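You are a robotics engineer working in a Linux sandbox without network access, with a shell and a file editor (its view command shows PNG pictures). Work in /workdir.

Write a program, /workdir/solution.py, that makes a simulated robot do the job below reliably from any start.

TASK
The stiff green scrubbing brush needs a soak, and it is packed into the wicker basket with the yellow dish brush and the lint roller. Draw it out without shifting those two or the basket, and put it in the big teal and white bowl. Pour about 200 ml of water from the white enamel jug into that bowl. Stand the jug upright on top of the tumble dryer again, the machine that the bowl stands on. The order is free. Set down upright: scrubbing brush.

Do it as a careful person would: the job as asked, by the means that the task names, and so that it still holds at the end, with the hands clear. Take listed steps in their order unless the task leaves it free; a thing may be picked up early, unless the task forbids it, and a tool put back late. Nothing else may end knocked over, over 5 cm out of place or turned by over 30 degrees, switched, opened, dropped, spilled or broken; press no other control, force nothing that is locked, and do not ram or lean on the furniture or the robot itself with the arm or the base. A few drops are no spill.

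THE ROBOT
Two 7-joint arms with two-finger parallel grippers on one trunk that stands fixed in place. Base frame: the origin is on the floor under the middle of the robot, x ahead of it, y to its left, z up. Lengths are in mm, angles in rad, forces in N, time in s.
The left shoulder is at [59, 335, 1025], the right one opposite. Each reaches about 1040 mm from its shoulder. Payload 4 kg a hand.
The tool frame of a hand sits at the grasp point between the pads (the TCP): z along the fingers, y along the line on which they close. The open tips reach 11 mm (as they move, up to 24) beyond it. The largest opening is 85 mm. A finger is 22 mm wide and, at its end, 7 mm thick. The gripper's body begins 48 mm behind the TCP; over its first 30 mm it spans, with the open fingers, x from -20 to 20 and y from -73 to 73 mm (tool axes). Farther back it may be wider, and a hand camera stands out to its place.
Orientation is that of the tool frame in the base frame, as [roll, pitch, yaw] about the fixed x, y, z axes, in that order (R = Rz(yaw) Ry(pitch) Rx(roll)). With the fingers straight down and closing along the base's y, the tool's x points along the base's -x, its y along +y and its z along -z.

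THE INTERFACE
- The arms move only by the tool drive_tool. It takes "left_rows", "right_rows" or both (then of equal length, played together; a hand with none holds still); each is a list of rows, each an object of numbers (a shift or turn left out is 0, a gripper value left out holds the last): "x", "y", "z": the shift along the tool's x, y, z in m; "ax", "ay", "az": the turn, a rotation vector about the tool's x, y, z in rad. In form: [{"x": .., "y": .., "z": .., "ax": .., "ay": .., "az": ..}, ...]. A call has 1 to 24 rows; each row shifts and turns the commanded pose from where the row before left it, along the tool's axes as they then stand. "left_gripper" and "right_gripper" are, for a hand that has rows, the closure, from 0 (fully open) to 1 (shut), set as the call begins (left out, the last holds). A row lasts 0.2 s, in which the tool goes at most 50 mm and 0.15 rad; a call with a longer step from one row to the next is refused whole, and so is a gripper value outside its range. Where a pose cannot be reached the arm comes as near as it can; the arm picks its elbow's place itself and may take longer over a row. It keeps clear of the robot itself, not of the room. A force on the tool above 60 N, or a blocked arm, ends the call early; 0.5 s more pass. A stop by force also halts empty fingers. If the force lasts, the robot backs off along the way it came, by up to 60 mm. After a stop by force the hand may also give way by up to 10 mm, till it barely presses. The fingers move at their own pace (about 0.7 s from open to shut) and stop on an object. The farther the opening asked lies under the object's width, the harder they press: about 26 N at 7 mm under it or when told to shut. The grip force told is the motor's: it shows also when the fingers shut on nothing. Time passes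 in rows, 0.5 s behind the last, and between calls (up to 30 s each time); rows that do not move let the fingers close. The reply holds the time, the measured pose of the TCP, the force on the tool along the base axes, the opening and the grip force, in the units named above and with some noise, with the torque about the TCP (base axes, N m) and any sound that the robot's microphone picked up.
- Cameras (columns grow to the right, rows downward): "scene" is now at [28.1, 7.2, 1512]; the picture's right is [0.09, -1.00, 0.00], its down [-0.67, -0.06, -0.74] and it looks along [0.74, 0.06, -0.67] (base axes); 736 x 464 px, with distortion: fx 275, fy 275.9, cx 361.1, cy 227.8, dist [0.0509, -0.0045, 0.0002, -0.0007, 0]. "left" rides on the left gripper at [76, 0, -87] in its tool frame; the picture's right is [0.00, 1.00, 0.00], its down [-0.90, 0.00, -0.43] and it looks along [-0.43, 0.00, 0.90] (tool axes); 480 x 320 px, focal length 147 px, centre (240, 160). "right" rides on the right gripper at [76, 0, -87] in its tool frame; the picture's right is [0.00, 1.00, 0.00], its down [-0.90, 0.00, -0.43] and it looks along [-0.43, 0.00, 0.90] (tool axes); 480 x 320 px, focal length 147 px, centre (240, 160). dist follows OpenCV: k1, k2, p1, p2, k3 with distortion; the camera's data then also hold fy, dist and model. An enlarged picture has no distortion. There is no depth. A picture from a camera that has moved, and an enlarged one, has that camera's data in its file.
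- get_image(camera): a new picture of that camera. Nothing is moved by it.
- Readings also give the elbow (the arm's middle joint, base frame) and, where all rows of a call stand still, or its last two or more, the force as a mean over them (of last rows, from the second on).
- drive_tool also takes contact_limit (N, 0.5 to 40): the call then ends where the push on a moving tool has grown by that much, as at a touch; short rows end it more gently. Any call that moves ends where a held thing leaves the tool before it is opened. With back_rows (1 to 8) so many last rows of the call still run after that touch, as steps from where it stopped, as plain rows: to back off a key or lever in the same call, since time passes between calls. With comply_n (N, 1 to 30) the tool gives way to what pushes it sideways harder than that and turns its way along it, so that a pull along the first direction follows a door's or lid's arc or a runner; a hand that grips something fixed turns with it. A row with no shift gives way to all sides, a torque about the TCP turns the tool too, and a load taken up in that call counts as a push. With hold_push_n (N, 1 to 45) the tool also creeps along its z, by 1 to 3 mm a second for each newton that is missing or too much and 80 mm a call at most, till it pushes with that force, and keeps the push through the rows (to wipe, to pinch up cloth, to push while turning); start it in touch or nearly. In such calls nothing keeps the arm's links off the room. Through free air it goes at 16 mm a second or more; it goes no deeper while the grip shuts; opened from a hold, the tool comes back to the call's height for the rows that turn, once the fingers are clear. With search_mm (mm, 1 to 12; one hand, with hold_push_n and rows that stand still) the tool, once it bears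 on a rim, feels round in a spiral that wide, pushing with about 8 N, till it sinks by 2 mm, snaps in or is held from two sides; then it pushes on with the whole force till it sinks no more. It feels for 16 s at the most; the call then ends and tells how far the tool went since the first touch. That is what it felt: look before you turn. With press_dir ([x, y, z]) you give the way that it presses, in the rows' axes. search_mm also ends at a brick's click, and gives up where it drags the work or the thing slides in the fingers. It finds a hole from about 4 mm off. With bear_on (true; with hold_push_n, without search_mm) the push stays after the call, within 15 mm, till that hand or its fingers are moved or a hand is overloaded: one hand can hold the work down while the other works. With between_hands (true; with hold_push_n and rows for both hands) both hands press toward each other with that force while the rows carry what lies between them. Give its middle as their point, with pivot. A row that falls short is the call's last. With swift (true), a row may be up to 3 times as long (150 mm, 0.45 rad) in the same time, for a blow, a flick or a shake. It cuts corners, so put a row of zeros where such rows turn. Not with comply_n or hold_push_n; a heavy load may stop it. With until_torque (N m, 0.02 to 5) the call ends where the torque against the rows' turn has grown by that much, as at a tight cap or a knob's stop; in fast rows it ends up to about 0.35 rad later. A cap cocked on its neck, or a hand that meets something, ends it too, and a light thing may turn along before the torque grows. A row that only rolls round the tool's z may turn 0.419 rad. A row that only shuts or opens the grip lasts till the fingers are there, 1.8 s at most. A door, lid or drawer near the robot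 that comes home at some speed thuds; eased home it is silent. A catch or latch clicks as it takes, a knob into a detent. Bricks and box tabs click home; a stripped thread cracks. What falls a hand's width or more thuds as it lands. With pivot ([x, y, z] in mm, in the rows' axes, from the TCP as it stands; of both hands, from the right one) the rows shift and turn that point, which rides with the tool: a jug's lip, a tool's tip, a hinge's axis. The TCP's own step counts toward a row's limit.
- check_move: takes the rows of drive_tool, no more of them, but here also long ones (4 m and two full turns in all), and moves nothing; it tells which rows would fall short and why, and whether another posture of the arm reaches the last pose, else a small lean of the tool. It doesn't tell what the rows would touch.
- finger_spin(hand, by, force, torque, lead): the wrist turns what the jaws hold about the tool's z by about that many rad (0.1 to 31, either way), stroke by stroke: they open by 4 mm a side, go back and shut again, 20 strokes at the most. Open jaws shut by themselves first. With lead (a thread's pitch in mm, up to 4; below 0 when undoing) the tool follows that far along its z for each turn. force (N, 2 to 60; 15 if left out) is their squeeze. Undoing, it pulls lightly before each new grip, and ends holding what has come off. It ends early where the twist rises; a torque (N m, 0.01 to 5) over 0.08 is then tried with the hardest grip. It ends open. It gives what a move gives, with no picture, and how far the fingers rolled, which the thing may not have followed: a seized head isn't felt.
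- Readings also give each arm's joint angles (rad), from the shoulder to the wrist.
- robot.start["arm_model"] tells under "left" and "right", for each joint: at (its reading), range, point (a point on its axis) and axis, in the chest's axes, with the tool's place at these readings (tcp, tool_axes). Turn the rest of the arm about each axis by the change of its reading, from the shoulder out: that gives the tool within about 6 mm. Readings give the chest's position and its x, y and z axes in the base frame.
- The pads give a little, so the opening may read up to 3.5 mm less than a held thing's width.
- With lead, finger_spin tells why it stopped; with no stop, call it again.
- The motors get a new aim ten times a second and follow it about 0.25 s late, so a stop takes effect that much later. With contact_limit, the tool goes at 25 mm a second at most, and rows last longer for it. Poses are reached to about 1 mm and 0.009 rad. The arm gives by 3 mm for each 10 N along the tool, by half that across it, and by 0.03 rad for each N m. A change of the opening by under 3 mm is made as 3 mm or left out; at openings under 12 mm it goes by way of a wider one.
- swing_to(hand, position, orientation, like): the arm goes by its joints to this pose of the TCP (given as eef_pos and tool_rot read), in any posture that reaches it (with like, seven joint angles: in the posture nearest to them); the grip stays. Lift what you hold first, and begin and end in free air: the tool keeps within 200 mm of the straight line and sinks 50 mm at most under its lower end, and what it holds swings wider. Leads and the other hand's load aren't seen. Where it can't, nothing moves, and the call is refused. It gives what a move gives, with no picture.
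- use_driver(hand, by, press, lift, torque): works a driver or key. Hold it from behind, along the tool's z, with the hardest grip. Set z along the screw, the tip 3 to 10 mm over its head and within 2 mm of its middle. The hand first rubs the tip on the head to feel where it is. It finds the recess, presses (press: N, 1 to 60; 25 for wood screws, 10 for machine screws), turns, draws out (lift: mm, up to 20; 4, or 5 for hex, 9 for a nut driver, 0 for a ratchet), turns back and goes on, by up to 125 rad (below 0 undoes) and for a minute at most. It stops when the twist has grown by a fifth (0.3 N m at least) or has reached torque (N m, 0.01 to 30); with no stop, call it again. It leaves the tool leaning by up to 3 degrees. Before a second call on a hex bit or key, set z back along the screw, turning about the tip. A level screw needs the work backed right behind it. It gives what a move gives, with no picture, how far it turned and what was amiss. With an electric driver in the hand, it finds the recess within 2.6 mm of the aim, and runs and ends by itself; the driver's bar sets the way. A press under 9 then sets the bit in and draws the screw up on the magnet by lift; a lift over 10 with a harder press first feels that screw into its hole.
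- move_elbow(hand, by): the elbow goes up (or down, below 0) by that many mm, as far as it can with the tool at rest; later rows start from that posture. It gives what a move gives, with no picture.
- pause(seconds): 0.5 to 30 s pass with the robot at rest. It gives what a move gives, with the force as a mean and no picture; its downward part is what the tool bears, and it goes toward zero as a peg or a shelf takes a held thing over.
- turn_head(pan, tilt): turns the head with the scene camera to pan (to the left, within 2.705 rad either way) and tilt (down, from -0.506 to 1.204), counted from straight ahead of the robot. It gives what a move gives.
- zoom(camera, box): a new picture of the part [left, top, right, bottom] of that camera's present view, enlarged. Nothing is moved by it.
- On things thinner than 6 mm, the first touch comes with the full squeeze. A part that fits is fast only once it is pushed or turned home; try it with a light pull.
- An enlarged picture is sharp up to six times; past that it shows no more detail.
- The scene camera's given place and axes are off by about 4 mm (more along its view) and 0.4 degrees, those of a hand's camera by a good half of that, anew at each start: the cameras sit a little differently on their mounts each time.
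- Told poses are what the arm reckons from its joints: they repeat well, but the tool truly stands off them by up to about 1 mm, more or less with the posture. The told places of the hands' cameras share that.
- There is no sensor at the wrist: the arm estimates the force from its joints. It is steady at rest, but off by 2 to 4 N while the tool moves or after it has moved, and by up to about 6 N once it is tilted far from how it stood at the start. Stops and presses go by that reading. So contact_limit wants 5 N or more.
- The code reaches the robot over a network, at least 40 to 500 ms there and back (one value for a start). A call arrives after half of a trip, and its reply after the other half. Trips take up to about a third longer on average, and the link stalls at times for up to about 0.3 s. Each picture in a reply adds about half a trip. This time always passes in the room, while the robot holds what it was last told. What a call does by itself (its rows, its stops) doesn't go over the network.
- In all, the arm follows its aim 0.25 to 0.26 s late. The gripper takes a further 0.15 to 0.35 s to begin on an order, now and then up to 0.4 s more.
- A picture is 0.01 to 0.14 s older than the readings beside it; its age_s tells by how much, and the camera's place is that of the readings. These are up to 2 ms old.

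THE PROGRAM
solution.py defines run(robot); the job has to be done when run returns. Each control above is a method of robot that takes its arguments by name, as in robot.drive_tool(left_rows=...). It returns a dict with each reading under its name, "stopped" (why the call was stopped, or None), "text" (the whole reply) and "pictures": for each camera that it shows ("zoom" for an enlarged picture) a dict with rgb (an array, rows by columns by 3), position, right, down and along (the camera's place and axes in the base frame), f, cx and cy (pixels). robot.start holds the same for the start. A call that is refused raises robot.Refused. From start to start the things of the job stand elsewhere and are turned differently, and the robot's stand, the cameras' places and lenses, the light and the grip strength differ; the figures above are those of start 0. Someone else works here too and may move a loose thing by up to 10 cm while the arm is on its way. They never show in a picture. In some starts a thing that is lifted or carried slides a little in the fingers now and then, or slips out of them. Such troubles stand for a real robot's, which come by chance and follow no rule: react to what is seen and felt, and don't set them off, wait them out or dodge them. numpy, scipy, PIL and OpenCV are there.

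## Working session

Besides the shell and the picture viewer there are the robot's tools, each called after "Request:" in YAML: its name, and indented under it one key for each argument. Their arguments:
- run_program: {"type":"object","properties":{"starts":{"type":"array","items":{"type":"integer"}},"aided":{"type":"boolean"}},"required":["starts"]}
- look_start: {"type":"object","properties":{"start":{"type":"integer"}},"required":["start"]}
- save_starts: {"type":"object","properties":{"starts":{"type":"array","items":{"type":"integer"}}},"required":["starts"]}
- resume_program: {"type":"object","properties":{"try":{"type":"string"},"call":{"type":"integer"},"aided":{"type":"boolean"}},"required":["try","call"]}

Start 0 reads:
time: 0.0
left_eef_pos: [458.9, 588.5, 1156.0]
left_tool_rot: [3.141, 0.0, -3.141]
left_force: [0.0, 0.0, 0.0]
left_wrist_torque: [0.0, 0.0, 0.0]
left_width: 85.3
left_gripper_force: 0.0
left_joint angles: [-0.265, 0.424, 0.574, 1.011, -0.23, 1.763, -2.389]
left_elbow: [229.0, 382.0, 1407.0]
right_eef_pos: [373.3, -268.8, 1156.0]
right_tool_rot: [3.142, 0.0, -3.141]
right_force: [0.0, 0.0, 0.0]
right_wrist_torque: [0.0, 0.0, 0.0]
right_width: 85.3
right_gripper_force: 0.1
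right_joint angles: [2.077, -0.48, 1.232, 1.522, 0.461, 1.768, 2.356]
right_elbow: [160.0, -490.9, 1400.9]
chest position: [-0.1, 0.0, 1024.9]
chest axes: [[1.0, -0.0002, 0.0], [0.0002, 1.0, 0.0], [0.0, 0.0, 1.0]]
head pan, tilt: [0.086, 0.737]
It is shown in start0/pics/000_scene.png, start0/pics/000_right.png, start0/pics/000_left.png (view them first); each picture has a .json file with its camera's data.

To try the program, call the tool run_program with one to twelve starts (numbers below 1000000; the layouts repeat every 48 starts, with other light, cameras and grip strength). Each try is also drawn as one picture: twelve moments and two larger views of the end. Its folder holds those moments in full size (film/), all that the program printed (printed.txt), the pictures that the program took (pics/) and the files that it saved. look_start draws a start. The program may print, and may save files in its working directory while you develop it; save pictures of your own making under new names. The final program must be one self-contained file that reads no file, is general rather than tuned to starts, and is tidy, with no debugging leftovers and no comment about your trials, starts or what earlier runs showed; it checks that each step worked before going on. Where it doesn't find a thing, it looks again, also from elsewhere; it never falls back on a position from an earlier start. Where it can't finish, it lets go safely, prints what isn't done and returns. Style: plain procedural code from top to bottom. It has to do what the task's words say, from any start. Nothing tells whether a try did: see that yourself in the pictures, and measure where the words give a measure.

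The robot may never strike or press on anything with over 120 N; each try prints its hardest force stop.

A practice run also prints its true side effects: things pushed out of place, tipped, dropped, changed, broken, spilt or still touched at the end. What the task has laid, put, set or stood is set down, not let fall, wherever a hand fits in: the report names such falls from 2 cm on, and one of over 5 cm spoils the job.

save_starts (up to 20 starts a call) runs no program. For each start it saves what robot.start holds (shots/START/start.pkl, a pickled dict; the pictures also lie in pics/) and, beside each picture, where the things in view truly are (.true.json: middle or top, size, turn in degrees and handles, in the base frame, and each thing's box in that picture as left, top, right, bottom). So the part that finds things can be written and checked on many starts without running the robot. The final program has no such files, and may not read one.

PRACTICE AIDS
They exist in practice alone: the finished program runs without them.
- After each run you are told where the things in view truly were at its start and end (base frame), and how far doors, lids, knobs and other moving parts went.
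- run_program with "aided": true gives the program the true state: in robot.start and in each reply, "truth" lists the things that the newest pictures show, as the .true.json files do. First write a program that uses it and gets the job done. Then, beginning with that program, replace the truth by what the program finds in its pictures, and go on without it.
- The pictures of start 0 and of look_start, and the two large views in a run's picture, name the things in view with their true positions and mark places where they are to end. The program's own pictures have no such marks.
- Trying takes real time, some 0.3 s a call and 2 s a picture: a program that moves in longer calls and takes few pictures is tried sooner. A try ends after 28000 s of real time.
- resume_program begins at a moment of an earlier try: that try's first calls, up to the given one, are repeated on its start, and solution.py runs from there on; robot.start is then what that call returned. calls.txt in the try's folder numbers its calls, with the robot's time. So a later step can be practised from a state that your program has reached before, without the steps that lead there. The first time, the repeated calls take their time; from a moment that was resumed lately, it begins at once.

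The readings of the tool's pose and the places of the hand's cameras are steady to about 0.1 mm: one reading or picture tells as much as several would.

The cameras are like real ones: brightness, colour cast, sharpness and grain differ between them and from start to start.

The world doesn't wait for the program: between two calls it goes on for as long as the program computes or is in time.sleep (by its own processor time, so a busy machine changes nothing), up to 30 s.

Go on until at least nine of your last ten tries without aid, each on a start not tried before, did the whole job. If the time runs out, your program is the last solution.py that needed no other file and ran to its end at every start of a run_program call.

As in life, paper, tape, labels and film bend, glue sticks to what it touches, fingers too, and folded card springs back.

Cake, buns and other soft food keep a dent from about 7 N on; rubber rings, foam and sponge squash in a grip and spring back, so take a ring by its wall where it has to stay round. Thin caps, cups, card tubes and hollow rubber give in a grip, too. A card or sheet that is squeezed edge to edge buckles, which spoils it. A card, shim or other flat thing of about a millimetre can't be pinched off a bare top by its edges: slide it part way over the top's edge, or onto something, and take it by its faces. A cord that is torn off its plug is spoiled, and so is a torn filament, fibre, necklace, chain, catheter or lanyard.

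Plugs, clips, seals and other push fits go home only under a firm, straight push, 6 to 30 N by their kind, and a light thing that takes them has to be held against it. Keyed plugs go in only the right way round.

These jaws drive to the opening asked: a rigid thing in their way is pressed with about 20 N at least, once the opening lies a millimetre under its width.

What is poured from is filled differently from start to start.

```bash
cd /workdir; ls -laR . | head -50; for f in start0/pics/*.json; do echo $f; cat $f; echo; done; nproc; free -g; python3 -V; pip list 2>/dev/null
```

```text
.:
total 16
drwxr-xr-x  4 agent agent 4096 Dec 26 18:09 .
drwxr-xr-x 22 root  root  4096 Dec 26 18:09 ..
drwxr-xr-x  2 agent agent 4096 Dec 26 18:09 pics
drwxr-xr-x  3 agent agent 4096 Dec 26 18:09 start0

./pics:
total 8
drwxr-xr-x 2 agent agent 4096 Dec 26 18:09 .
drwxr-xr-x 4 agent agent 4096 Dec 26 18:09 ..

./start0:
total 12
drwxr-xr-x 3 agent agent 4096 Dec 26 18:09 .
drwxr-xr-x 4 agent agent 4096 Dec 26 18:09 ..
drwxr-xr-x 2 agent agent 4096 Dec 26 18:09 pics

./start0/pics:
total 928
drwxr-xr-x 2 agent agent   4096 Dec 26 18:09 .
drwxr-xr-x 3 agent agent   4096 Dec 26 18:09 ..
-rw-r--r-- 1 agent agent    194 Jan  1  1970 000_left.json
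-rw-r--r-- 1 agent agent 230996 Jan  1  1970 000_left.png
-rw-r--r-- 1 agent agent    195 Jan  1  1970 000_right.json
-rw-r--r-- 1 agent agent 206983 Jan  1  1970 000_right.png
-rw-r--r-- 1 agent agent    271 Jan  1  1970 000_scene.json
-rw-r--r-- 1 agent agent 486516 Jan  1  1970 000_scene.png
start0/pics/000_left.json
{"position": [383.3, 589.4, 1243.6], "right": [-0.0014, 1.0, -0.0005], "down": [0.9027, 0.0015, 0.4305], "along": [0.4305, 0.0001, -0.9027], "f": 147.3, "cx": 240.0, "cy": 160.0, "age_s": 0.093}
start0/pics/000_right.json
{"position": [297.8, -269.5, 1242.4], "right": [-0.0022, 1.0, -0.0004], "down": [0.9025, 0.0022, 0.4308], "along": [0.4308, 0.0005, -0.9025], "f": 147.3, "cx": 240.0, "cy": 160.0, "age_s": 0.085}
start0/pics/000_scene.json
{"position": [28.1, 7.2, 1512.0], "right": [0.086, -0.9963, 0.0], "down": [-0.6691, -0.0577, -0.7409], "along": [0.7382, 0.0637, -0.6716], "f": 275.0, "cx": 361.1, "cy": 227.8, "fy": 275.9, "dist": [0.0509, -0.0045, 0.0002, -0.0007, 0], "model": "radial", "age_s": 0.082}
2
               total        used        free      shared  buff/cache   available
Mem:               3           0           3           0           0           3
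Swap:              0           0           0
Python 3.13.15
```

View /workdir/start0/pics/000_scene.png

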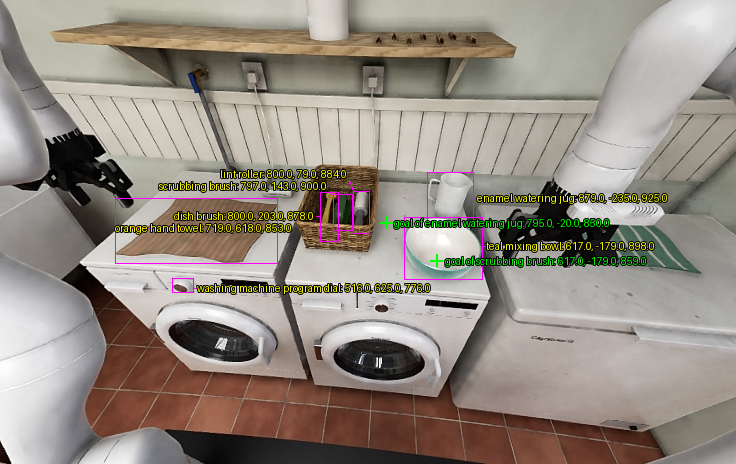

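View /workdir/start0/pics/000_right.png

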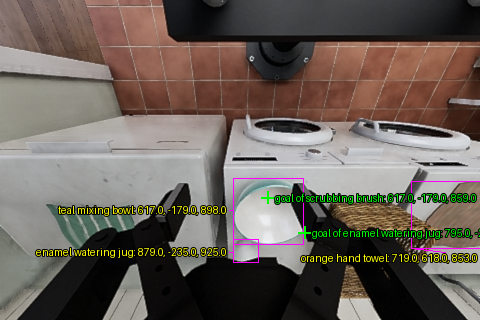

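View /workdir/start0/pics/000_left.png

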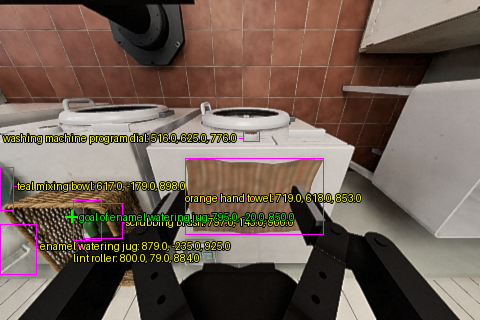

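Request:
save_starts:
  starts: [0,1,2,3,4,5,6,7,8,9,10,11,12,13,14,15,16,17,18,19]

```text
shots/0: start.pkl, pics/000_scene.true.json, pics/000_right.true.json, pics/000_left.true.json
shots/1: start.pkl, pics/000_scene.true.json, pics/000_right.true.json, pics/000_left.true.json
shots/2: start.pkl, pics/000_scene.true.json, pics/000_right.true.json, pics/000_left.true.json
shots/3: start.pkl, pics/000_scene.true.json, pics/000_right.true.json, pics/000_left.true.json
shots/4: start.pkl, pics/000_scene.true.json, pics/000_right.true.json, pics/000_left.true.json
shots/5: start.pkl, pics/000_scene.true.json, pics/000_right.true.json, pics/000_left.true.json
shots/6: start.pkl, pics/000_scene.true.json, pics/000_right.true.json, pics/000_left.true.json
shots/7: start.pkl, pics/000_scene.true.json, pics/000_right.true.json, pics/000_left.true.json
shots/8: start.pkl, pics/000_scene.true.json, pics/000_right.true.json, pics/000_left.true.json
shots/9: start.pkl, pics/000_scene.true.json, pics/000_right.true.json, pics/000_left.true.json
shots/10: start.pkl, pics/000_scene.true.json, pics/000_right.true.json, pics/000_left.true.json
shots/11: start.pkl, pics/000_scene.true.json, pics/000_right.true.json, pics/000_left.true.json
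shots/12: start.pkl, pics/000_scene.true.json, pics/000_right.true.json, pics/000_left.true.json
shots/13: start.pkl, pics/000_scene.true.json, pics/000_right.true.json, pics/000_left.true.json
shots/14: start.pkl, pics/000_scene.true.json, pics/000_right.true.json, pics/000_left.true.json
shots/15: start.pkl, pics/000_scene.true.json, pics/000_right.true.json, pics/000_left.true.json
shots/16: start.pkl, pics/000_scene.true.json, pics/000_right.true.json, pics/000_left.true.json
shots/17: start.pkl, pics/000_scene.true.json, pics/000_right.true.json, pics/000_left.true.json
shots/18: start.pkl, pics/000_scene.true.json, pics/000_right.true.json, pics/000_left.true.json
shots/19: start.pkl, pics/000_scene.true.json, pics/000_right.true.json, pics/000_left.true.json
```

```bash
cd /workdir; python3 -c "
import numpy, scipy, PIL, cv2; print(numpy.__version__, scipy.__version__, PIL.__version__, cv2.__version__)"; python3 -c "import matplotlib" ; python3 -c "import torch"; python3 -c "import sklearn"; which gcc g++ cc; ls -R shots | head -30
```

```text
2.3.5 1.16.1 12.3.0 4.12.0
shots:
0
1
10
11
12
13
14
15
16
17
18
19
2
3
4
5
6
7
8
9

shots/0:
pics
start.pkl

shots/0/pics:
000_left.json
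000_left.png
000_left.true.jsonTraceback (most recent call last):
  File "<string>", line 1, in <module>
    import matplotlib
ModuleNotFoundError: No module named 'matplotlib'
Traceback (most recent call last):
  File "<string>", line 1, in <module>
    import torch
ModuleNotFoundError: No module named 'torch'
Traceback (most recent call last):
  File "<string>", line 1, in <module>
    import sklearn
ModuleNotFoundError: No module named 'sklearn'
which: no gcc in (/usr/local/sbin:/usr/local/bin:/usr/sbin:/usr/bin:/sbin:/bin)
which: no g++ in (/usr/local/sbin:/usr/local/bin:/usr/sbin:/usr/bin:/sbin:/bin)
which: no cc in (/usr/local/sbin:/usr/local/bin:/usr/sbin:/usr/bin:/sbin:/bin)
```

```bash
cd /workdir; cat shots/0/pics/000_scene.true.json; echo; python3 -c "
import pickle
d=pickle.load(open('shots/0/start.pkl','rb'))
for k,v in d.items():
    if k=='pictures':
        for c,p in v.items(): print(c,{a:(b if a!='rgb' else b.shape) for a,b in p.items()})
    else: print(k,':',v)
"
```

```text
{"time_s": 0.0, "things": [{"name": "scrubbing brush", "centre": [797.0, 143.0, 900.0], "size": [163.0, 63.0, 84.0], "yaw": 0.0, "tilt": 0, "foot_top_z": [858.0, 942.0], "handles": [[787.0, 143.0, 933.0]], "box": [333, 194, 352, 230]}, {"name": "teal mixing bowl", "centre": [617.0, -179.0, 898.0], "size": [220.0, 220.0, 96.0], "yaw": -67.0, "tilt": 0, "foot_top_z": [850.0, 946.0], "box": [404, 217, 482, 279]}, {"name": "enamel watering jug", "centre": [879.0, -235.0, 925.0], "size": [149.0, 100.0, 150.0], "yaw": 66.0, "tilt": 0, "foot_top_z": [850.0, 1000.0], "box": [427, 172, 473, 221]}, {"name": "tumble dryer top", "top": [795.0, -20.0, 850.0], "size": [580.0, 550.0], "yaw": -90.0}, {"name": "dish brush", "centre": [800.0, 203.0, 878.0], "size": [250.0, 50.0, 39.0], "yaw": 0.0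, "tilt": 0, "foot_top_z": [858.0, 897.0], "handles": [[735.0, 202.0, 871.0]], "box": [320, 192, 338, 241]}, {"name": "lint roller", "centre": [800.0, 79.0, 884.0], "size": [217.0, 51.0, 51.0], "yaw": 0.0, "tilt": 0, "foot_top_z": [858.0, 909.0], "handles": [[744.0, 79.0, 884.0]], "box": [353, 191, 369, 233]}, {"name": "washing machine program dial", "centre": [516.0, 625.0, 776.0], "handles": [[514.0, 625.0, 776.0]], "moves": "turns", "axis": [1.0, 0.0, 0.0], "pivot": [526.0, 625.0, 776.0], "now": 0.0, "shut_open": [0.0, 315.0], "box": [172, 278, 193, 292]}, {"name": "orange hand towel", "centre": [719.0, 618.0, 853.0], "corners": [[860.0, 817.0, 857.0], [565.0, 833.0, 853.0], [567.0, 429.0, 854.0], [860.0, 414.0, 859.0]], "top_z": 859.0, "own_corners": [[565.0, 833.0, 853.0], [567.0, 429.0, 854.0], [860.0, 414.0, 859.0], [860.0, 817.0, 857.0]], "lies_open": 1.0, "box": [115, 198, 277, 263]}]}
stopped : None
text : time: 0.0
left_eef_pos: [458.9, 588.5, 1156.0]
left_tool_rot: [3.141, 0.0, -3.141]
left_force: [0.0, 0.0, 0.0]
left_wrist_torque: [0.0, 0.0, 0.0]
left_width: 85.3
left_gripper_force: 0.0
left_joint angles: [-0.265, 0.424, 0.574, 1.011, -0.23, 1.763, -2.389]
left_elbow: [229.0, 382.0, 1407.0]
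right_eef_pos: [373.3, -268.8, 1156.0]
right_tool_rot: [3.142, 0.0, -3.141]
right_force: [0.0, 0.0, 0.0]
right_wrist_torque: [0.0, 0.0, 0.0]
right_width: 85.3
right_gripper_force: 0.1
right_joint angles: [2.077, -0.48, 1.232, 1.522, 0.461, 1.768, 2.356]
right_elbow: [160.0, -490.9, 1400.9]
chest position: [-0.1, 0.0, 1024.9]
chest axes: [[1.0, -0.0002, 0.0], [0.0002, 1.0, 0.0], [0.0, 0.0, 1.0]]
head pan, tilt: [0.086, 0.737]
time : 0.0
left_eef_pos : [458.9, 588.5, 1156.0]
left_tool_rot : [3.141, 0.0, -3.141]
left_force : [0.0, 0.0, 0.0]
left_wrist_torque : [0.0, 0.0, 0.0]
left_width : 85.3
left_gripper_force : 0.0
left_joint angles : [-0.265, 0.424, 0.574, 1.011, -0.23, 1.763, -2.389]
left_elbow : [229.0, 382.0, 1407.0]
right_eef_pos : [373.3, -268.8, 1156.0]
right_tool_rot : [3.142, 0.0, -3.141]
right_force : [0.0, 0.0, 0.0]
right_wrist_torque : [0.0, 0.0, 0.0]
right_width : 85.3
right_gripper_force : 0.1
right_joint angles : [2.077, -0.48, 1.232, 1.522, 0.461, 1.768, 2.356]
right_elbow : [160.0, -490.9, 1400.9]
chest position : [-0.1, 0.0, 1024.9]
chest axes : [[1.0, -0.0002, 0.0], [0.0002, 1.0, 0.0], [0.0, 0.0, 1.0]]
head pan, tilt : [0.086, 0.737]
scene {'position': array([  28.1,    7.2, 1512. ]), 'right': array([ 0.086 , -0.9963,  0.    ]), 'down': array([-0.6691, -0.0577, -0.7409]), 'along': array([ 0.7382,  0.0637, -0.6716]), 'f': 275.0, 'cx': 361.1, 'cy': 227.8, 'fy': 275.9, 'dist': array([ 0.0509, -0.0045,  0.0002, -0.0007,  0.    ]), 'model': 'radial', 'age_s': 0.082, 'rgb': (464, 736, 3)}
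right {'position': array([ 297.8, -269.5, 1242.4]), 'right': array([-2.2e-03,  1.0e+00, -4.0e-04]), 'down': array([0.9025, 0.0022, 0.4308]), 'along': array([ 4.308e-01,  5.000e-04, -9.025e-01]), 'f': 147.3, 'cx': 240.0, 'cy': 160.0, 'age_s': 0.085, 'rgb': (320, 480, 3)}
left {'position': array([ 383.3,  589.4, 1243.6]), 'right': array([-1.4e-03,  1.0e+00, -5.0e-04]), 'down': array([0.9027, 0.0015, 0.4305]), 'along': array([ 4.305e-01,  1.000e-04, -9.027e-01]), 'f': 147.3, 'cx': 240.0, 'cy': 160.0, 'age_s': 0.093, 'rgb': (320, 480, 3)}
arm_model : {'left': {'at': [-0.26494, 0.42481, 0.57352, 1.00985, -0.23003, 1.76313, -2.38988], 'range': [[-3.05433, 3.05433], [-2.19911, 2.19911], [-3.05433, 3.05433], [0.03491, 2.53073], [-3.05433, 3.05433], [-2.04204, 2.04204], [-3.05433, 3.05433]], 'point': [[60.0, 330.0, -128.4], [58.6, 335.2, 0.0], [140.6, 364.0, 191.7], [228.7, 382.4, 381.9], [382.6, 517.8, 420.4], [458.6, 588.7, 440.7], [458.8, 588.6, 273.3]], 'axis': [[0.0, 0.0, -1.0], [-0.2618, 0.9651, 0.0], [0.3978, 0.1079, 0.9111], [-0.697, 0.6813, 0.2236], [0.7168, 0.6704, 0.1916], [-0.6831, 0.7304, -0.0001], [0.0003, 0.0002, -1.0]], 'slides': [False, False, False, False, False, False, False], 'tcp': [458.9, 588.6, 131.2], 'tool_axes': [[-1.0, -0.0002, -0.0003], [-0.0002, 1.0, 0.0002], [0.0003, 0.0002, -1.0]]}, 'right': {'at': [2.07624, -0.48049, 1.23168, 1.52193, 0.46094, 1.76819, 2.35602], 'range': [[-3.05433, 3.05433], [-2.19911, 2.19911], [-3.05433, 3.05433], [0.03491, 2.53073], [-3.05433, 3.05433], [-2.04204, 2.04204], [-3.05433, 3.05433]], 'point': [[60.0, -330.0, -128.4], [64.7, -327.4, 0.0], [117.4, -409.4, 186.6], [160.0, -490.8, 375.9], [299.9, -342.5, 419.7], [373.1, -268.9, 440.6], [373.1, -268.7, 273.1]], 'axis': [[0.0, 0.0, 1.0], [-0.8749, -0.4842, 0.0], [-0.2238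, 0.4044, -0.8868], [-0.696, 0.5706, 0.4359], [-0.6924, -0.6941, -0.1969], [-0.7079, 0.7063, -0.0003], [-0.0008, -0.0004, 1.0]], 'slides': [False, False, False, False, False, False, False], 'tcp': [373.2, -268.6, 131.1], 'tool_axes': [[-1.0, -0.0009, -0.0008], [-0.0009, 1.0, 0.0004], [0.0008, 0.0004, -1.0]]}}
```

```bash
cd /workdir; mkdir -p tools view; cat > tools/sheet.py <<'E'
import sys
from PIL import Image, ImageDraw
def sheet(files, out, cols=3, scale=1.0, labels=None, crop=None):
    ims=[Image.open(f).convert('RGB') if isinstance(f,str) else Image.fromarray(f) for f in files]
    if crop: ims=[i.crop(crop) for i in ims]
    ims=[i.resize((int(i.width*scale),int(i.height*scale)),Image.LANCZOS) for i in ims]
    w=max(i.width for i in ims);h=max(i.height for i in ims)
    rows=(len(ims)+cols-1)//cols
    S=Image.new('RGB',(w*cols,h*rows))
    d=ImageDraw.Draw(S)
    for k,i in enumerate(ims):
        S.paste(i,((k%cols)*w,(k//cols)*h))
        t=labels[k] if labels else (files[k][-40:] if isinstance(files[k],str) else str(k))
        d.text(((k%cols)*w+3,(k//cols)*h+3),str(t),fill=(255,255,0),stroke_width=1,stroke_fill=(0,0,0))
    S.save(out)
if __name__=='__main__':
    sheet(sys.argv[4:],sys.argv[1],int(sys.argv[2]),float(sys.argv[3]))
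E
python3 tools/sheet.py view/a.png 3 0.85 shots/{0,1,2,3,4,5,6,7,8}/pics/000_scene.png
python3 tools/sheet.py view/b.png 3 0.85 shots/{9,10,11,12,13,14,15,16,17}/pics/000_scene.png
```

```text
(no output)
```

View /workdir/view/a.png

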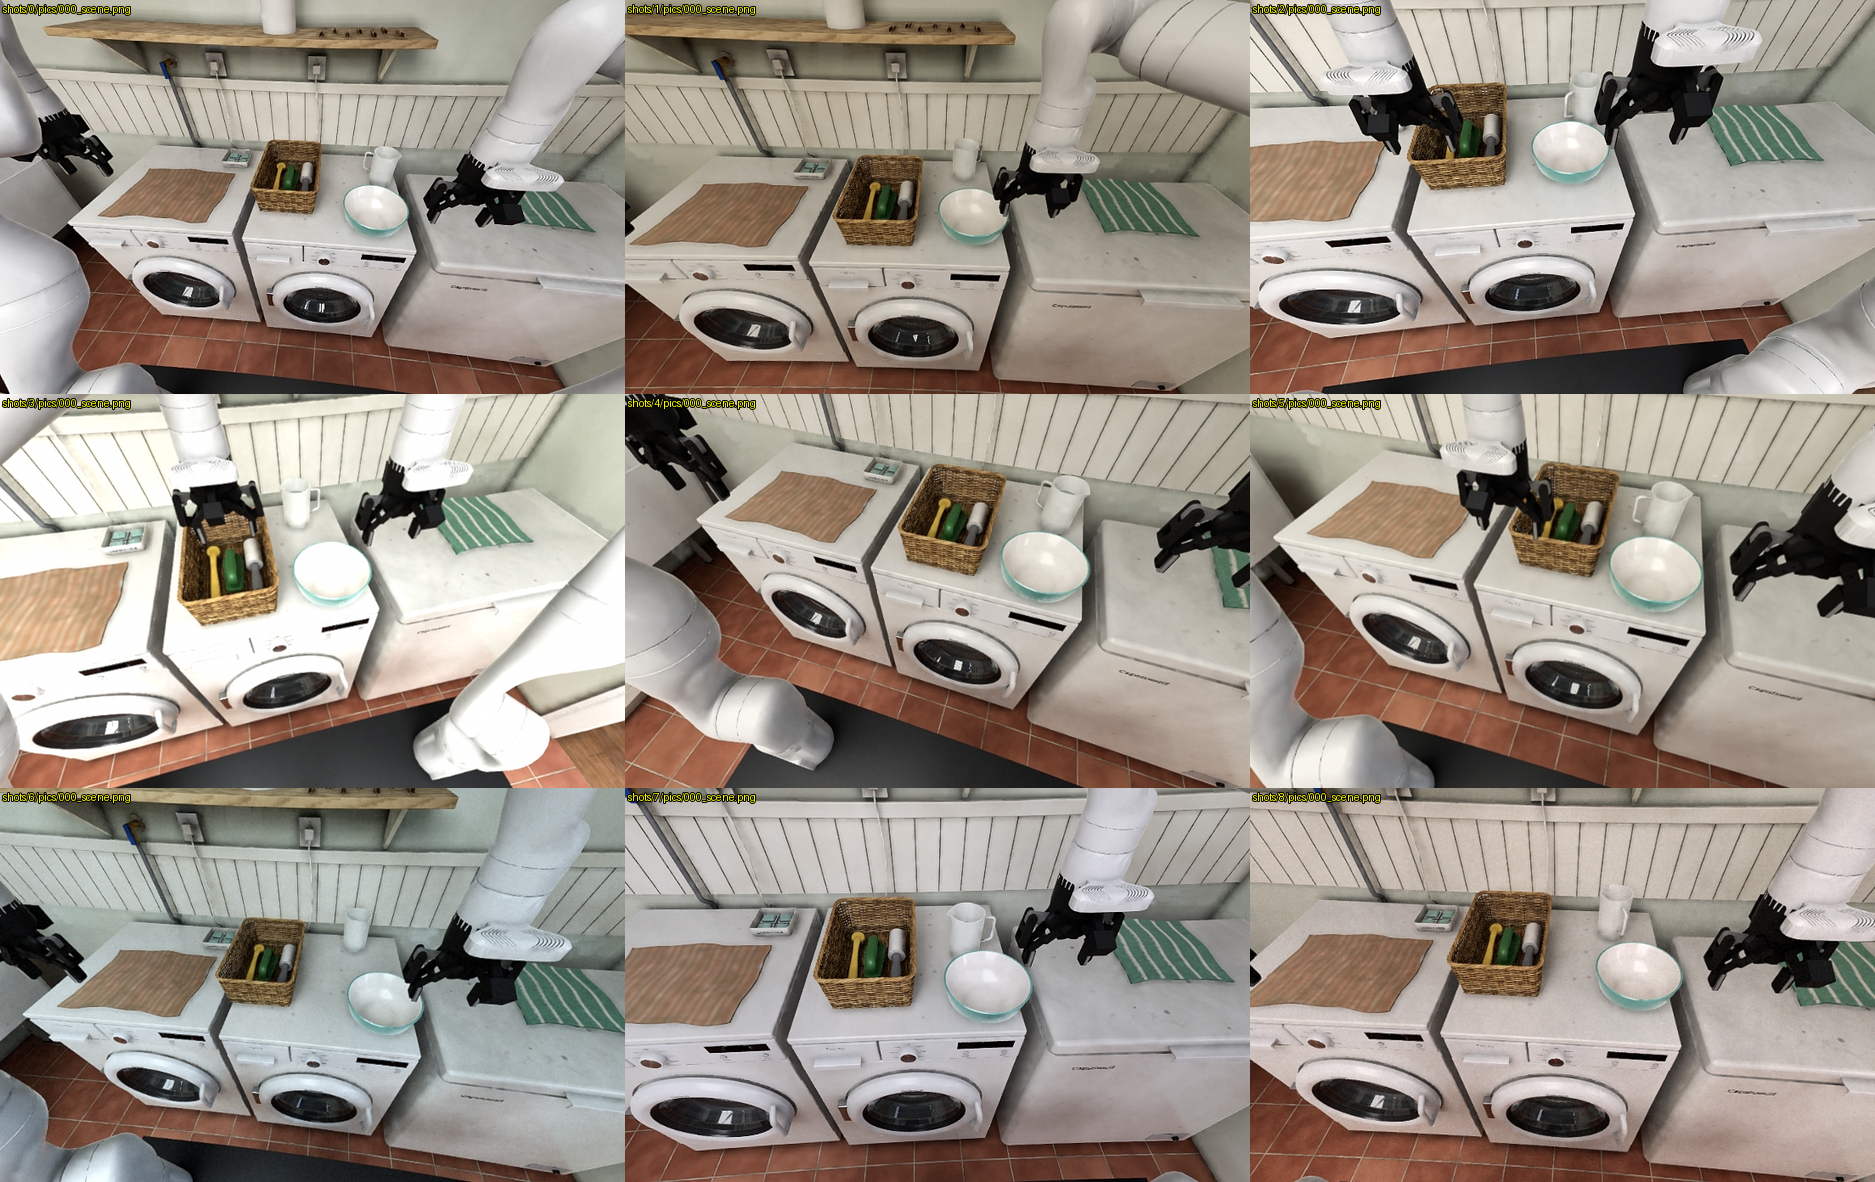

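```bash
cd /workdir; cat > tools/tab.py <<'E'
import json,pickle,glob,sys,numpy as np
for s in sorted(int(p.split('/')[1]) for p in glob.glob('shots/*')):
    T={}
    for c in ('left','right','scene'):
        for t in json.load(open(f'shots/{s}/pics/000_{c}.true.json'))['things']: T[t['name']]=t
    d=pickle.load(open(f'shots/{s}/start.pkl','rb'))
    def f(n):
        t=T.get(n)
        if not t: return '-'
        return str([int(v) for v in t.get('centre',t.get('top'))])+f" y{t['yaw']:.0f}"
    print(s,'br',f('scrubbing brush'),'bowl',f('teal mixing bowl'),'jug',f('enamel watering jug'),'dry',f('tumble dryer top'),'dish',f('dish brush'),'lint',f('lint roller'), 'f',d['pictures']['scene']['f'], 'L',np.int_(d['left_eef_pos']),'R',np.int_(d['right_eef_pos']), 'ch', d['chest position'])
    if s<4: print(sorted(T), T['scrubbing brush']['size'], T['scrubbing brush']['handles'], T['enamel watering jug']['size'])
E
python3 tools/tab.py
```

```text
0 br [797, 143, 900] y0 bowl [617, -179, 898] y-67 jug [879, -235, 925] y66 dry [795, -20, 850] y-90 dish [800, 203, 878] y0 lint [800, 79, 884] y0 f 275.0 L [ 458  588 1156] R [ 373 -268 1156] ch [-0.1, 0.0, 1024.9]
['dish brush', 'enamel watering jug', 'lint roller', 'orange hand towel', 'scrubbing brush', 'teal mixing bowl', 'tumble dryer top', 'washing machine program dial'] [163.0, 63.0, 84.0] [[787.0, 143.0, 933.0]] [149.0, 100.0, 150.0]
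1 br [731, 180, 900] y0 bowl [649, -113, 898] y-11 jug [975, -121, 925] y-60 dry - dish [734, 240, 878] y0 lint [734, 116, 884] y0 f 312.6 L [ 330  551 1184] R [ 423 -179 1155] ch [0.1, -0.0, 1024.8]
['dish brush', 'enamel watering jug', 'lint roller', 'scrubbing brush', 'teal mixing bowl', 'tumble dryer power button', 'tumble dryer start button'] [163.0, 63.0, 84.0] [[721.0, 180.0, 933.0]] [149.0, 100.0, 150.0]
2 br [747, 188, 900] y0 bowl [641, -111, 898] y-175 jug [873, -176, 925] y125 dry [745, 30, 850] y-90 dish [750, 248, 878] y0 lint [750, 124, 884] y0 f 342.8 L [ 424  176 1156] R [ 337 -166 1222] ch [0.2, 0.0, 1024.8]
['dish brush', 'enamel watering jug', 'lint roller', 'scrubbing brush', 'teal mixing bowl', 'tumble dryer program dial', 'tumble dryer top', 'tumble dryer water tank', 'wicker basket'] [163.0, 63.0, 84.0] [[737.0, 188.0, 933.0]] [149.0, 100.0, 150.0]
3 br [618, 80, 900] y0 bowl [510, -197, 898] y-163 jug [856, -180, 925] y-90 dry [695, -20, 850] y-90 dish [621, 140, 878] y0 lint [621, 16, 884] y0 f 316.1 L [ 457   43 1155] R [ 379 -261 1156] ch [-0.1, 0.0, 1024.7]
['dish brush', 'enamel watering jug', 'lint roller', 'scrubbing brush', 'teal mixing bowl', 'tumble dryer power button', 'tumble dryer program dial', 'tumble dryer start button', 'tumble dryer top', 'tumble dryer water tank', 'wicker basket'] [163.0, 63.0, 84.0] [[608.0, 80.0, 933.0]] [149.0, 100.0, 150.0]
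4 br [721, 180, 900] y0 bowl [594, -90, 898] y-90 jug [866, -114, 925] y61 dry [795, 80, 850] y-90 dish [724, 240, 878] y0 lint [724, 116, 884] y0 f 341.9 L [ 329  553 1192] R [ 388 -244 1183] ch [0.1, -0.1, 1024.8]
5 br [765, 180, 900] y0 bowl [601, -73, 898] y-88 jug [837, -73, 925] y97 dry [795, 80, 850] y-90 dish [768, 240, 878] y0 lint [768, 116, 884] y0 f 373.2 L [ 413  201 1156] R [ 329 -181 1192] ch [-0.0, -0.2, 1024.9]
6 br [697, 235, 900] y0 bowl [536, -160, 898] y-27 jug [915, -82, 925] y30 dry [695, 30, 850] y-90 dish [700, 295, 878] y0 lint [700, 171, 884] y0 f 292.0 L [ 336  544 1156] R [ 328 -183 1188] ch [0.1, -0.2, 1024.7]
7 br [705, 130, 900] y0 bowl [553, -171, 898] y13 jug [764, -156, 925] y-86 dry [745, 30, 850] y-90 dish [708, 190, 878] y0 lint [708, 66, 884] y0 f 367.0 L [ 350  526 1156] R [ 397 -230 1156] ch [0.1, -0.1, 1024.6]
8 br [747, 200, 900] y0 bowl [624, -167, 898] y159 jug [888, -127, 925] y-162 dry [745, 30, 850] y-90 dish [750, 260, 878] y0 lint [750, 136, 884] y0 f 367.5 L [ 340  538 1156] R [ 377 -262 1156] ch [0.2, -0.1, 1024.9]
9 br [747, 213, 900] y0 bowl [564, -150, 898] y101 jug [808, -163, 925] y-90 dry [745, 30, 850] y-90 dish [750, 273, 878] y0 lint [750, 149, 884] y0 f 336.7 L [ 342  537 1156] R [ 316 -204 1216] ch [0.1, 0.1, 1024.8]
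10 br [747, 220, 900] y0 bowl [630, -116, 898] y-106 jug [871, -33, 925] y-136 dry [745, 80, 850] y-90 dish [750, 280, 878] y0 lint [750, 156, 884] y0 f 338.9 L [ 323  559 1206] R [ 352 -134 1156] ch [-0.0, 0.1, 1024.8]
11 br [697, 276, 900] y0 bowl [615, -65, 898] y-80 jug [881, -28, 925] y67 dry [695, 80, 850] y-90 dish [700, 336, 878] y0 lint [700, 212, 884] y0 f 333.7 L [ 312  573 1207] R [ 358 -113 1192] ch [0.1, 0.1, 1024.8]
12 br [697, 204, 900] y0 bowl [566, -178, 898] y78 jug [885, -170, 925] y86 dry [695, 30, 850] y-90 dish [700, 264, 878] y0 lint [700, 140, 884] y0 f 363.8 L [ 346  530 1198] R [ 333 -174 1211] ch [0.1, -0.0, 1024.7]
13 br [747, 136, 900] y0 bowl [571, -188, 898] y73 jug [961, -123, 925] y91 dry [745, -20, 850] y-90 dish [750, 196, 878] y0 lint [750, 72, 884] y0 f 318.8 L [ 349  525 1156] R [ 396 -234 1156] ch [0.0, -0.0, 1024.7]
14 br [715, 130, 900] y0 bowl [622, -150, 898] y95 jug [917, -123, 925] y86 dry [745, 30, 850] y-90 dish [718, 190, 878] y0 lint [718, 66, 884] y0 f 354.2 L [ 343  534 1185] R [ 329 -180 1188] ch [0.1, -0.1, 1024.8]
15 br [797, 121, 900] y0 bowl [657, -160, 898] y158 jug [912, -182, 925] y-151 dry [795, -20, 850] y-90 dish [800, 181, 878] y0 lint [800, 57, 884] y0 f 276.0 L [ 346  530 1195] R [ 411 -204 1156] ch [-0.1, -0.0, 1024.7]
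16 br [747, 237, 900] y0 bowl [577, -115, 898] y64 jug [861, -156, 925] y-10 dry [745, 80, 850] y-90 dish [750, 297, 878] y0 lint [750, 173, 884] y0 f 355.0 L [ 331  550 1183] R [ 416 -194 1156] ch [0.1, -0.1, 1024.9]
17 br [717, 180, 900] y0 bowl [608, -105, 898] y-102 jug [887, -142, 925] y56 dry [745, 80, 850] y-90 dish [720, 240, 878] y0 lint [720, 116, 884] y0 f 369.6 L [ 331  549 1155] R [ 343 -152 1177] ch [0.2, 0.1, 1024.7]
18 br [696, 180, 900] y0 bowl [602, -103, 898] y-2 jug [857, -55, 925] y172 dry [745, 80, 850] y-90 dish [699, 240, 878] y0 lint [699, 116, 884] y0 f 360.4 L [ 423  178 1156] R [ 425 -175 1156] ch [-0.1, 0.0, 1024.8]
19 br [797, 198, 900] y0 bowl [619, -96, 898] y-175 jug [911, -54, 925] y-76 dry [795, 30, 850] y-90 dish [800, 258, 878] y0 lint [800, 134, 884] y0 f 367.6 L [ 324  559 1204] R [ 398 -230 1156] ch [0.0, 0.3, 1024.8]
```

```bash
cd /workdir; cat > tools/base.py <<'E'
import numpy as np, cv2, pickle
from scipy.spatial.transform import Rotation as Rot

def pose(rep, hand):
    return np.array(rep[hand+'_eef_pos'],float), Rot.from_euler('xyz', rep[hand+'_tool_rot']).as_matrix()

def rows_between(p0,R0,p1,R1,step=45.,astep=0.13):
    rv=Rot.from_matrix(R0.T@R1).as_rotvec()
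    n=max(1,int(np.ceil(max(np.linalg.norm(p1-p0)/step,np.linalg.norm(rv)/astep))))
    rows=[];R=R0
    for i in range(n):
        d=R.T@(p1-p0)/n/1000; a=rv/n
        rows.append(dict(x=d[0],y=d[1],z=d[2],ax=a[0],ay=a[1],az=a[2]))
        R=R@Rot.from_rotvec(a).as_matrix()
    return [{k:float(v) for k,v in r.items()} for r in rows]

def move(robot,rep,hand,p1,R1,step=45.,astep=0.13,**kw):
    p0,R0=pose(rep,hand)
    rows=rows_between(p0,R0,np.array(p1,float),R1,step,astep)
    for i in range(0,len(rows),24):
        rep=robot.drive_tool(**{hand+'_rows':rows[i:i+24]},**kw)
        if rep['stopped']: print('STOP',rep['stopped']);break
    return rep
def down(yaw=0.,lean=0.):
    return Rot.from_euler('z',yaw).as_matrix()@Rot.from_euler('y',-lean).as_matrix()@np.diag([-1.,1,-1])
E
cat tools/base.py > solution.py; cat >> solution.py <<'E'
def project(pic,P):
    d=np.array(P)-pic['position']
    return pic['cx']+pic['f']*(d@pic['right'])/(d@pic['along']), pic['cy']+pic['f']*(d@pic['down'])/(d@pic['along'])
def run(robot):
    rep=robot.start
    T={t['name']:t for t in rep['truth']} if isinstance(rep['truth'],list) else rep['truth']
    print(rep['truth'])
    pic=rep['pictures']['scene']
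    for n,h in (('scrubbing brush',65),('enamel watering jug',40),('teal mixing bowl',60)):
        u,v=project(pic,T[n]['centre'])
        r=robot.zoom(camera='scene',box=[int(u-h),int(v-h),int(u+h),int(v+h)])
        print(r['text']); print({k:(v if k!='rgb' else v.shape) for k,v in r['pictures']['zoom'].items()})
    b=np.array(T['scrubbing brush']['centre'],float)
    j=np.array(T['enamel watering jug']['centre'],float)
    rep=move(robot,rep,'left',[b[0]-30,b[1],1100],down())
    print(rep['text'], list(rep['pictures']))
    r=robot.get_image(camera='left')
    r=robot.zoom(camera='left',box=[140,40,340,240])
    print({k:(v if k!='rgb' else v.shape) for k,v in r['pictures']['zoom'].items()})
    rep=move(robot,rep,'left',[b[0]-100,b[1]+300,1150],down())
    rep=move(robot,rep,'right',[j[0]-100,j[1],1100],down(0,0.3))
    print(rep['text'])
    r=robot.get_image(camera='right')
    r=robot.zoom(camera='right',box=[140,40,340,240])
    r=robot.get_image(camera='scene')
    r=robot.pause(seconds=1); print(r['text'])
E
```

```text
(no output)
```

Request:
run_program:
  starts: [0]
  aided: true

```text
start 0: the program ran to its end; ended at 14 s after 12 calls; force stops 0; side effects: none; picture: runs/002_start0/film.png
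truly, at the start (base frame, mm): scrubbing brush middle [797.0, 143.0, 900.0], turned 0.0 degrees; teal mixing bowl middle [617.0, -179.0, 898.0], turned -67.0 degrees; enamel watering jug middle [879.0, -235.0, 925.0], turned 66.0 degrees; tumble dryer top top [795.0, -20.0, 850.0], turned -90.0 degrees; dish brush middle [800.0, 203.0, 878.0], turned 0.0 degrees; lint roller middle [800.0, 79.0, 884.0], turned 0.0 degrees; washing machine program dial middle [516.0, 625.0, 776.0], turned to 0.0 degrees (shut 0.0, open 315.0); orange hand towel middle [719.0, 618.0, 853.0], its own corners [[565.0, 833.0, 853.0], [567.0, 429.0, 854.0], [860.0, 414.0, 859.0], [860.0, 817.0, 857.0]], 100% lying open
truly, at the end (base frame, mm): scrubbing brush middle [797.0, 143.0, 900.0], turned 0.0 degrees; teal mixing bowl middle [617.0, -179.0, 898.0], turned -67.0 degrees; enamel watering jug middle [879.0, -235.0, 925.0], turned 66.0 degrees; tumble dryer top top [795.0, -20.0, 850.0], turned -90.0 degrees; dish brush middle [800.0, 203.0, 878.0], turned 0.0 degrees; lint roller middle [800.0, 79.0, 884.0], turned 0.0 degrees; wicker basket middle [800.0, 143.0, 915.0], turned 0.0 degrees; clothes peg middle [936.0, -205.0, 1387.0], turned 0.0 degrees; clothes peg middle [936.0, -124.0, 1387.0], turned 0.0 degrees; clothes peg middle [991.0, -164.0, 1387.0], turned 0.0 degrees; clothes peg middle [936.0, -42.0, 1387.0], turned 0.0 degrees; laundry detergent pod middle [944.0, 402.0, 862.0], turned -90.0 degrees; clothes peg middle [991.0, -83.0, 1387.0], turned 0.0 degrees; tumble dryer water tank middle [578.0, 168.0, 768.0], slid to 0.0 (shut 0.0, open 200.0); laundry detergent pod middle [944.0, 458.0, 862.0], turned -90.0 degrees; orange hand towel middle [719.0, 618.0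, 853.0], its own corners [[565.0, 833.0, 853.0], [567.0, 429.0, 854.0], [860.0, 414.0, 859.0], [860.0, 817.0, 857.0]], 100% lying open
truly, parts that move: washing machine program dial turns from 0 (shut) to 315 (open) degrees: 0 at the start, 0 to 0 on the way, 0 at the end; tumble dryer power button slides from 0 (shut) to 2 (open) mm: -0 at the start, -0 to -0 on the way, -0 at the end; tumble dryer water tank slides from 0 (shut) to 200 (open) mm: 0 at the start, 0 to 0 on the way, 0 at the end
73.1, 1280.9]
left hand out of reach, approached as far as the arm can: row 9 (row 9: joint 6, 7 at its end (1 is at the shoulder); short by 9.0 mm and 0.0 rad)
right_eef_pos: [373.3, -268.8, 1156.0]
right_tool_rot: [3.142, 0.002, -3.141]
right_force: [-0.8, 0.0, 0.3]
right_wrist_torque: [-0.02, -0.08, 0.07]
right_width: 85.3
right_gripper_force: 0.0
right_joint angles: [2.075, -0.48, 1.23, 1.522, 0.461, 1.768, 2.356]
right_elbow: [160.0, -490.9, 1400.9]
left joints allow a turn about the tool's z of: [6.109, 0.0]
chest position: [-0.1, 0.0, 1024.9]
chest axes: [[1.0, 0.0, 0.0], [0.0, 1.0, 0.0], [0.0, 0.0, 1.0]]
head pan, tilt: [0.086, 0.737] []
{'position': array([ 591.4,  287.2, 1205. ]), 'right': array([-1.7e-03,  1.0e+00, -3.0e-04]), 'down': array([0.9027, 0.0017, 0.4302]), 'along': array([ 4.302e-01,  5.000e-04, -9.027e-01]), 'f': 235.7, 'cx': 240.0, 'cy': 192.0, 'age_s': 0.088, 'rgb': (320, 480, 3)}
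time: 12.0
left_eef_pos: [670.1, 316.4, 1122.2]
left_tool_rot: [-3.14, 0.012, 3.14]
left_force: [0.5, 0.1, -0.8]
left_wrist_torque: [0.1, 0.04, -0.01]
left_width: 85.3
left_gripper_force: 0.0
left_joint angles: [0.115, 0.888, 0.764, 0.251, -0.656, 2.051, -3.06]
left_elbow: [388.0, 298.9, 1287.1]
right_eef_pos: [777.1, -235.5, 1099.4]
right_tool_rot: [3.124, 0.327, -3.142]
right_force: [1.0, 1.3, 1.3]
right_wrist_torque: [-0.25, 0.39, 0.01]
right_width: 85.3
right_gripper_force: 0.2
right_joint angles: [3.081, -1.009, 1.808, 0.375, 1.23, 1.693, 2.827]
right_elbow: [413.1, -337.8, 1254.0]
right joints allow a turn about the tool's z of: [0.0, 0.0]
chest position: [-0.1, 0.0, 1024.9]
chest axes: [[1.0, 0.0, 0.0], [0.0, 1.0, 0.0], [0.0, 0.0, 1.0]]
head pan, tilt: [0.086, 0.737]
time: 13.8
left_eef_pos: [670.1, 316.4, 1122.0]
left_tool_rot: [-3.14, 0.011, 3.14]
left_force: [0.5, 0.1, -0.8]
left_mean force: [0.5, 0.14, -0.79]
left_wrist_torque: [0.1, 0.04, 0.0]
left_width: 85.3
left_gripper_force: 0.0
left_joint angles: [0.115, 0.888, 0.764, 0.251, -0.656, 2.051, -3.06]
left_elbow: [388.0, 298.9, 1287.1]
right_eef_pos: [777.1, -235.5, 1099.3]
right_tool_rot: [3.124, 0.327, -3.142]
right_force: [0.7, 1.1, 1.4]
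right_mean force: [0.86, 1.05, 1.23]
right_wrist_torque: [-0.21, 0.35, 0.02]
right_width: 85.3
right_gripper_force: 0.1
right_joint angles: [3.081, -1.009, 1.81, 0.377, 1.229, 1.693, 2.826]
right_elbow: [413.1, -339.0, 1254.9]
chest position: [-0.1, 0.0, 1024.9]
chest axes: [[1.0, 0.0, 0.0], [0.0, 1.0, 0.0], [0.0, 0.0, 1.0]]
head pan, tilt: [0.086, 0.737]
```

```bash
cd /workdir; ls -R runs/002_start0 | head -70; cat runs/002_start0/calls.txt | cut -c1-200; head -c 5000 runs/002_start0/printed.txt
```

```text
runs/002_start0:
calls.txt
film
film.png
pics
printed.txt
solution.py

runs/002_start0/film:
00_0s.png
01_0s.png
02_12s.png
03_12s.png
04_12s.png
05_12s.png
06_12s.png
07_12s.png
08_12s.png
09_12s.png
10_14s.png
11_14s.png

runs/002_start0/pics:
000_left.json
000_left.png
000_right.json
000_right.png
000_scene.json
000_scene.png
001_zoom.json
001_zoom.png
002_zoom.json
002_zoom.png
003_zoom.json
003_zoom.png
005_left.json
005_left.png
006_zoom.json
006_zoom.png
010_right.json
010_right.png
011_zoom.json
011_zoom.png
012_scene.json
012_scene.png
1 0.1 s zoom
2 0.1 s zoom
3 0.2 s zoom
4 3.3 s drive_tool
5 3.4 s get_image
6 3.5 s zoom
7 4.3 s drive_tool
8 12.0 s drive_tool
9 12.0 s get_image
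10 12.1 s zoom
11 12.2 s get_image
12 13.8 s pause
[{'name': 'scrubbing brush', 'centre': [797.0, 143.0, 900.0], 'size': [163.0, 63.0, 84.0], 'yaw': 0.0, 'tilt': 0, 'foot_top_z': [858.0, 942.0], 'handles': [[787.0, 143.0, 933.0]]}, {'name': 'teal mixing bowl', 'centre': [617.0, -179.0, 898.0], 'size': [220.0, 220.0, 96.0], 'yaw': -67.0, 'tilt': 0, 'foot_top_z': [850.0, 946.0]}, {'name': 'enamel watering jug', 'centre': [879.0, -235.0, 925.0], 'size': [149.0, 100.0, 150.0], 'yaw': 66.0, 'tilt': 0, 'foot_top_z': [850.0, 1000.0]}, {'name': 'tumble dryer top', 'top': [795.0, -20.0, 850.0], 'size': [580.0, 550.0], 'yaw': -90.0}, {'name': 'dish brush', 'centre': [800.0, 203.0, 878.0], 'size': [250.0, 50.0, 39.0], 'yaw': 0.0, 'tilt': 0, 'foot_top_z': [858.0, 897.0], 'handles': [[735.0, 202.0, 871.0]]}, {'name': 'lint roller', 'centre': [800.0, 79.0, 884.0], 'size': [217.0, 51.0, 51.0], 'yaw': 0.0, 'tilt': 0, 'foot_top_z': [858.0, 909.0], 'handles': [[744.0, 79.0, 884.0]]}, {'name': 'washing machine program dial', 'centre': [516.0, 625.0, 776.0], 'handles': [[514.0, 625.0, 776.0]], 'moves': 'turns', 'axis': [1.0, 0.0, 0.0], 'pivot': [526.0, 625.0, 776.0], 'now': 0.0, 'shut_open': [0.0, 315.0]}, {'name': 'orange hand towel', 'centre': [719.0, 618.0, 853.0], 'corners': [[860.0, 817.0, 857.0], [565.0, 833.0, 853.0], [567.0, 429.0, 854.0], [860.0, 414.0, 859.0]], 'top_z': 859.0, 'own_corners': [[565.0, 833.0, 853.0], [567.0, 429.0, 854.0], [860.0, 414.0, 859.0], [860.0, 817.0, 857.0]], 'lies_open': 1.0}]
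3.57 times; it has an f, cx and cy of its own
{'position': array([  28.1,    7.2, 1512. ]), 'right': array([ 0.0861, -0.9963,  0.    ]), 'down': array([-0.6691, -0.0578, -0.7409]), 'along': array([ 0.7381,  0.0638, -0.6716]), 'f': 982.1, 'cx': 439.0, 'cy': 300.1, 'age_s': 0.099, 'rgb': (461, 736, 3)}
5.80 times; it has an f, cx and cy of its own
{'position': array([  28. ,    7.3, 1512. ]), 'right': array([ 0.0862, -0.9963,  0.    ]), 'down': array([-0.6691, -0.0579, -0.7409]), 'along': array([ 0.7381,  0.0638, -0.6716]), 'f': 1596.2, 'cx': -121.0, 'cy': 424.8, 'age_s': 0.089, 'rgb': (461, 736, 3)}
3.87 times; it has an f, cx and cy of its own
{'position': array([  28.1,    7.2, 1512. ]), 'right': array([ 0.0862, -0.9963,  0.    ]), 'down': array([-0.6691, -0.0579, -0.7409]), 'along': array([ 0.7381,  0.0639, -0.6716]), 'f': 1063.8, 'cx': 73.7, 'cy': 141.7, 'age_s': 0.112, 'rgb': (461, 736, 3)}
time: 3.3
left_eef_pos: [667.1, 286.3, 1117.1]
left_tool_rot: [3.14, 0.0, -3.141]
left_force: [0.5, -0.4, 0.0]
left_wrist_torque: [0.07, 0.07, 0.14]
left_width: 85.3
left_gripper_force: 0.1
left_joint angles: [0.197, 0.902, 0.977, 0.278, -0.831, 2.066, -3.077]
left_elbow: [389.3, 273.1, 1280.9]
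left hand out of reach, approached as far as the arm can: row 9 (row 9: joint 6, 7 at its end (1 is at the shoulder); short by 9.0 mm and 0.0 rad)
right_eef_pos: [373.3, -268.8, 1156.0]
right_tool_rot: [3.142, 0.002, -3.141]
right_force: [-0.8, 0.0, 0.3]
right_wrist_torque: [-0.02, -0.08, 0.07]
right_width: 85.3
right_gripper_force: 0.0
right_joint angles: [2.075, -0.48, 1.23, 1.522, 0.461, 1.768, 2.356]
right_elbow: [160.0, -490.9, 1400.9]
left joints allow a turn about the tool's z of: [6.109, 0.0]
chest position: [-0.1, 0.0, 1024.9]
chest axes: [[1.0, 0.0, 0.0], [0.0, 1.0, 0.0], [0.0, 0.0, 1.0]]
head pan, tilt: [0.086, 0.737] []
{'position': array([ 591.4,  287.2, 1205. ]), 'right': array([-1.7e-03,  1.0e+00, -3.0e-04]), 'down': array([0.9027, 0.0017, 0.4302]), 'along': array([ 4.302e-01,  5.000e-04, -9.027e-01]), 'f': 235.7, 'cx': 240.0, 'cy': 192.0, 'age_s': 0.088, 'rgb': (320, 480, 3)}
time: 12.0
left_eef_pos: [670.1, 316.4, 1122.2]
left_tool_rot: [-3.14, 0.012, 3.14]
left_force: [0.5, 0.1, -0.8]
left_wrist_torque: [0.1, 0.04, -0.01]
left_width: 85.3
left_gripper_force: 0.0
left_joint angles: [0.115, 0.888, 0.764, 0.251, -0.656, 2.051, -3.06]
left_elbow: [388.0, 298.9, 1287.1]
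right_eef_pos: [777.1, -235.5, 1099.4]
right_tool_rot: [3.124, 0.327, -3.142]
right_force: [1.0, 1.3, 1.3]
right_wrist_torque: [-0.25, 0.39, 0.01]
right_width: 85.3
right_gripper_force: 0.2
right_joint angles: [3.081, -1.009, 1.808, 0.375, 1.23, 1.693, 2.827]
right_elbow: [413.1, -337.8, 1254.0]
right joints allow a turn about the tool's z of: [0.0, 0.0]
chest position: [-0.1, 0.0, 1024.9]
chest axes: [[1.0, 0.0, 0.0], [0.0, 1.0, 0.0], [0.0, 0.0, 1.0]]
head pan, tilt: [0.086, 0.737]
time: 13.8
left_eef_pos: [670.1, 316.4, 1122.0]
left_tool_rot: [-3.14, 0.011, 3.14]
left_force: [0.5, 0.1, -0.8]
left_mean force: [0.5, 0.14, -0.79]
left_wrist_torque: [0.1, 0.04, 0.0]
left_width: 85.3
left_gripper_force: 0.0
left_joint angles: [0.115, 0.888, 0.764, 0.251, -0.656, 2.051, -3.06]
left_elbow: [388.0, 298.9, 1287.1]
right_eef_pos: [777.1, -235.5, 1099.3]
right_tool_rot: [3.124, 0.327, -3.142]
right_force: [0.7, 1.1, 1.4]
right_mean force: [0.86, 1.05, 1.23]
right_wrist_torque: [-0.21, 0.35, 0.02]
right_width: 85.3
right_gripper_force: 0.1
right_joint angles: [3.081, -1.009, 1.81, 0.377, 1.229, 1.693, 2.826]
right_elbow
```

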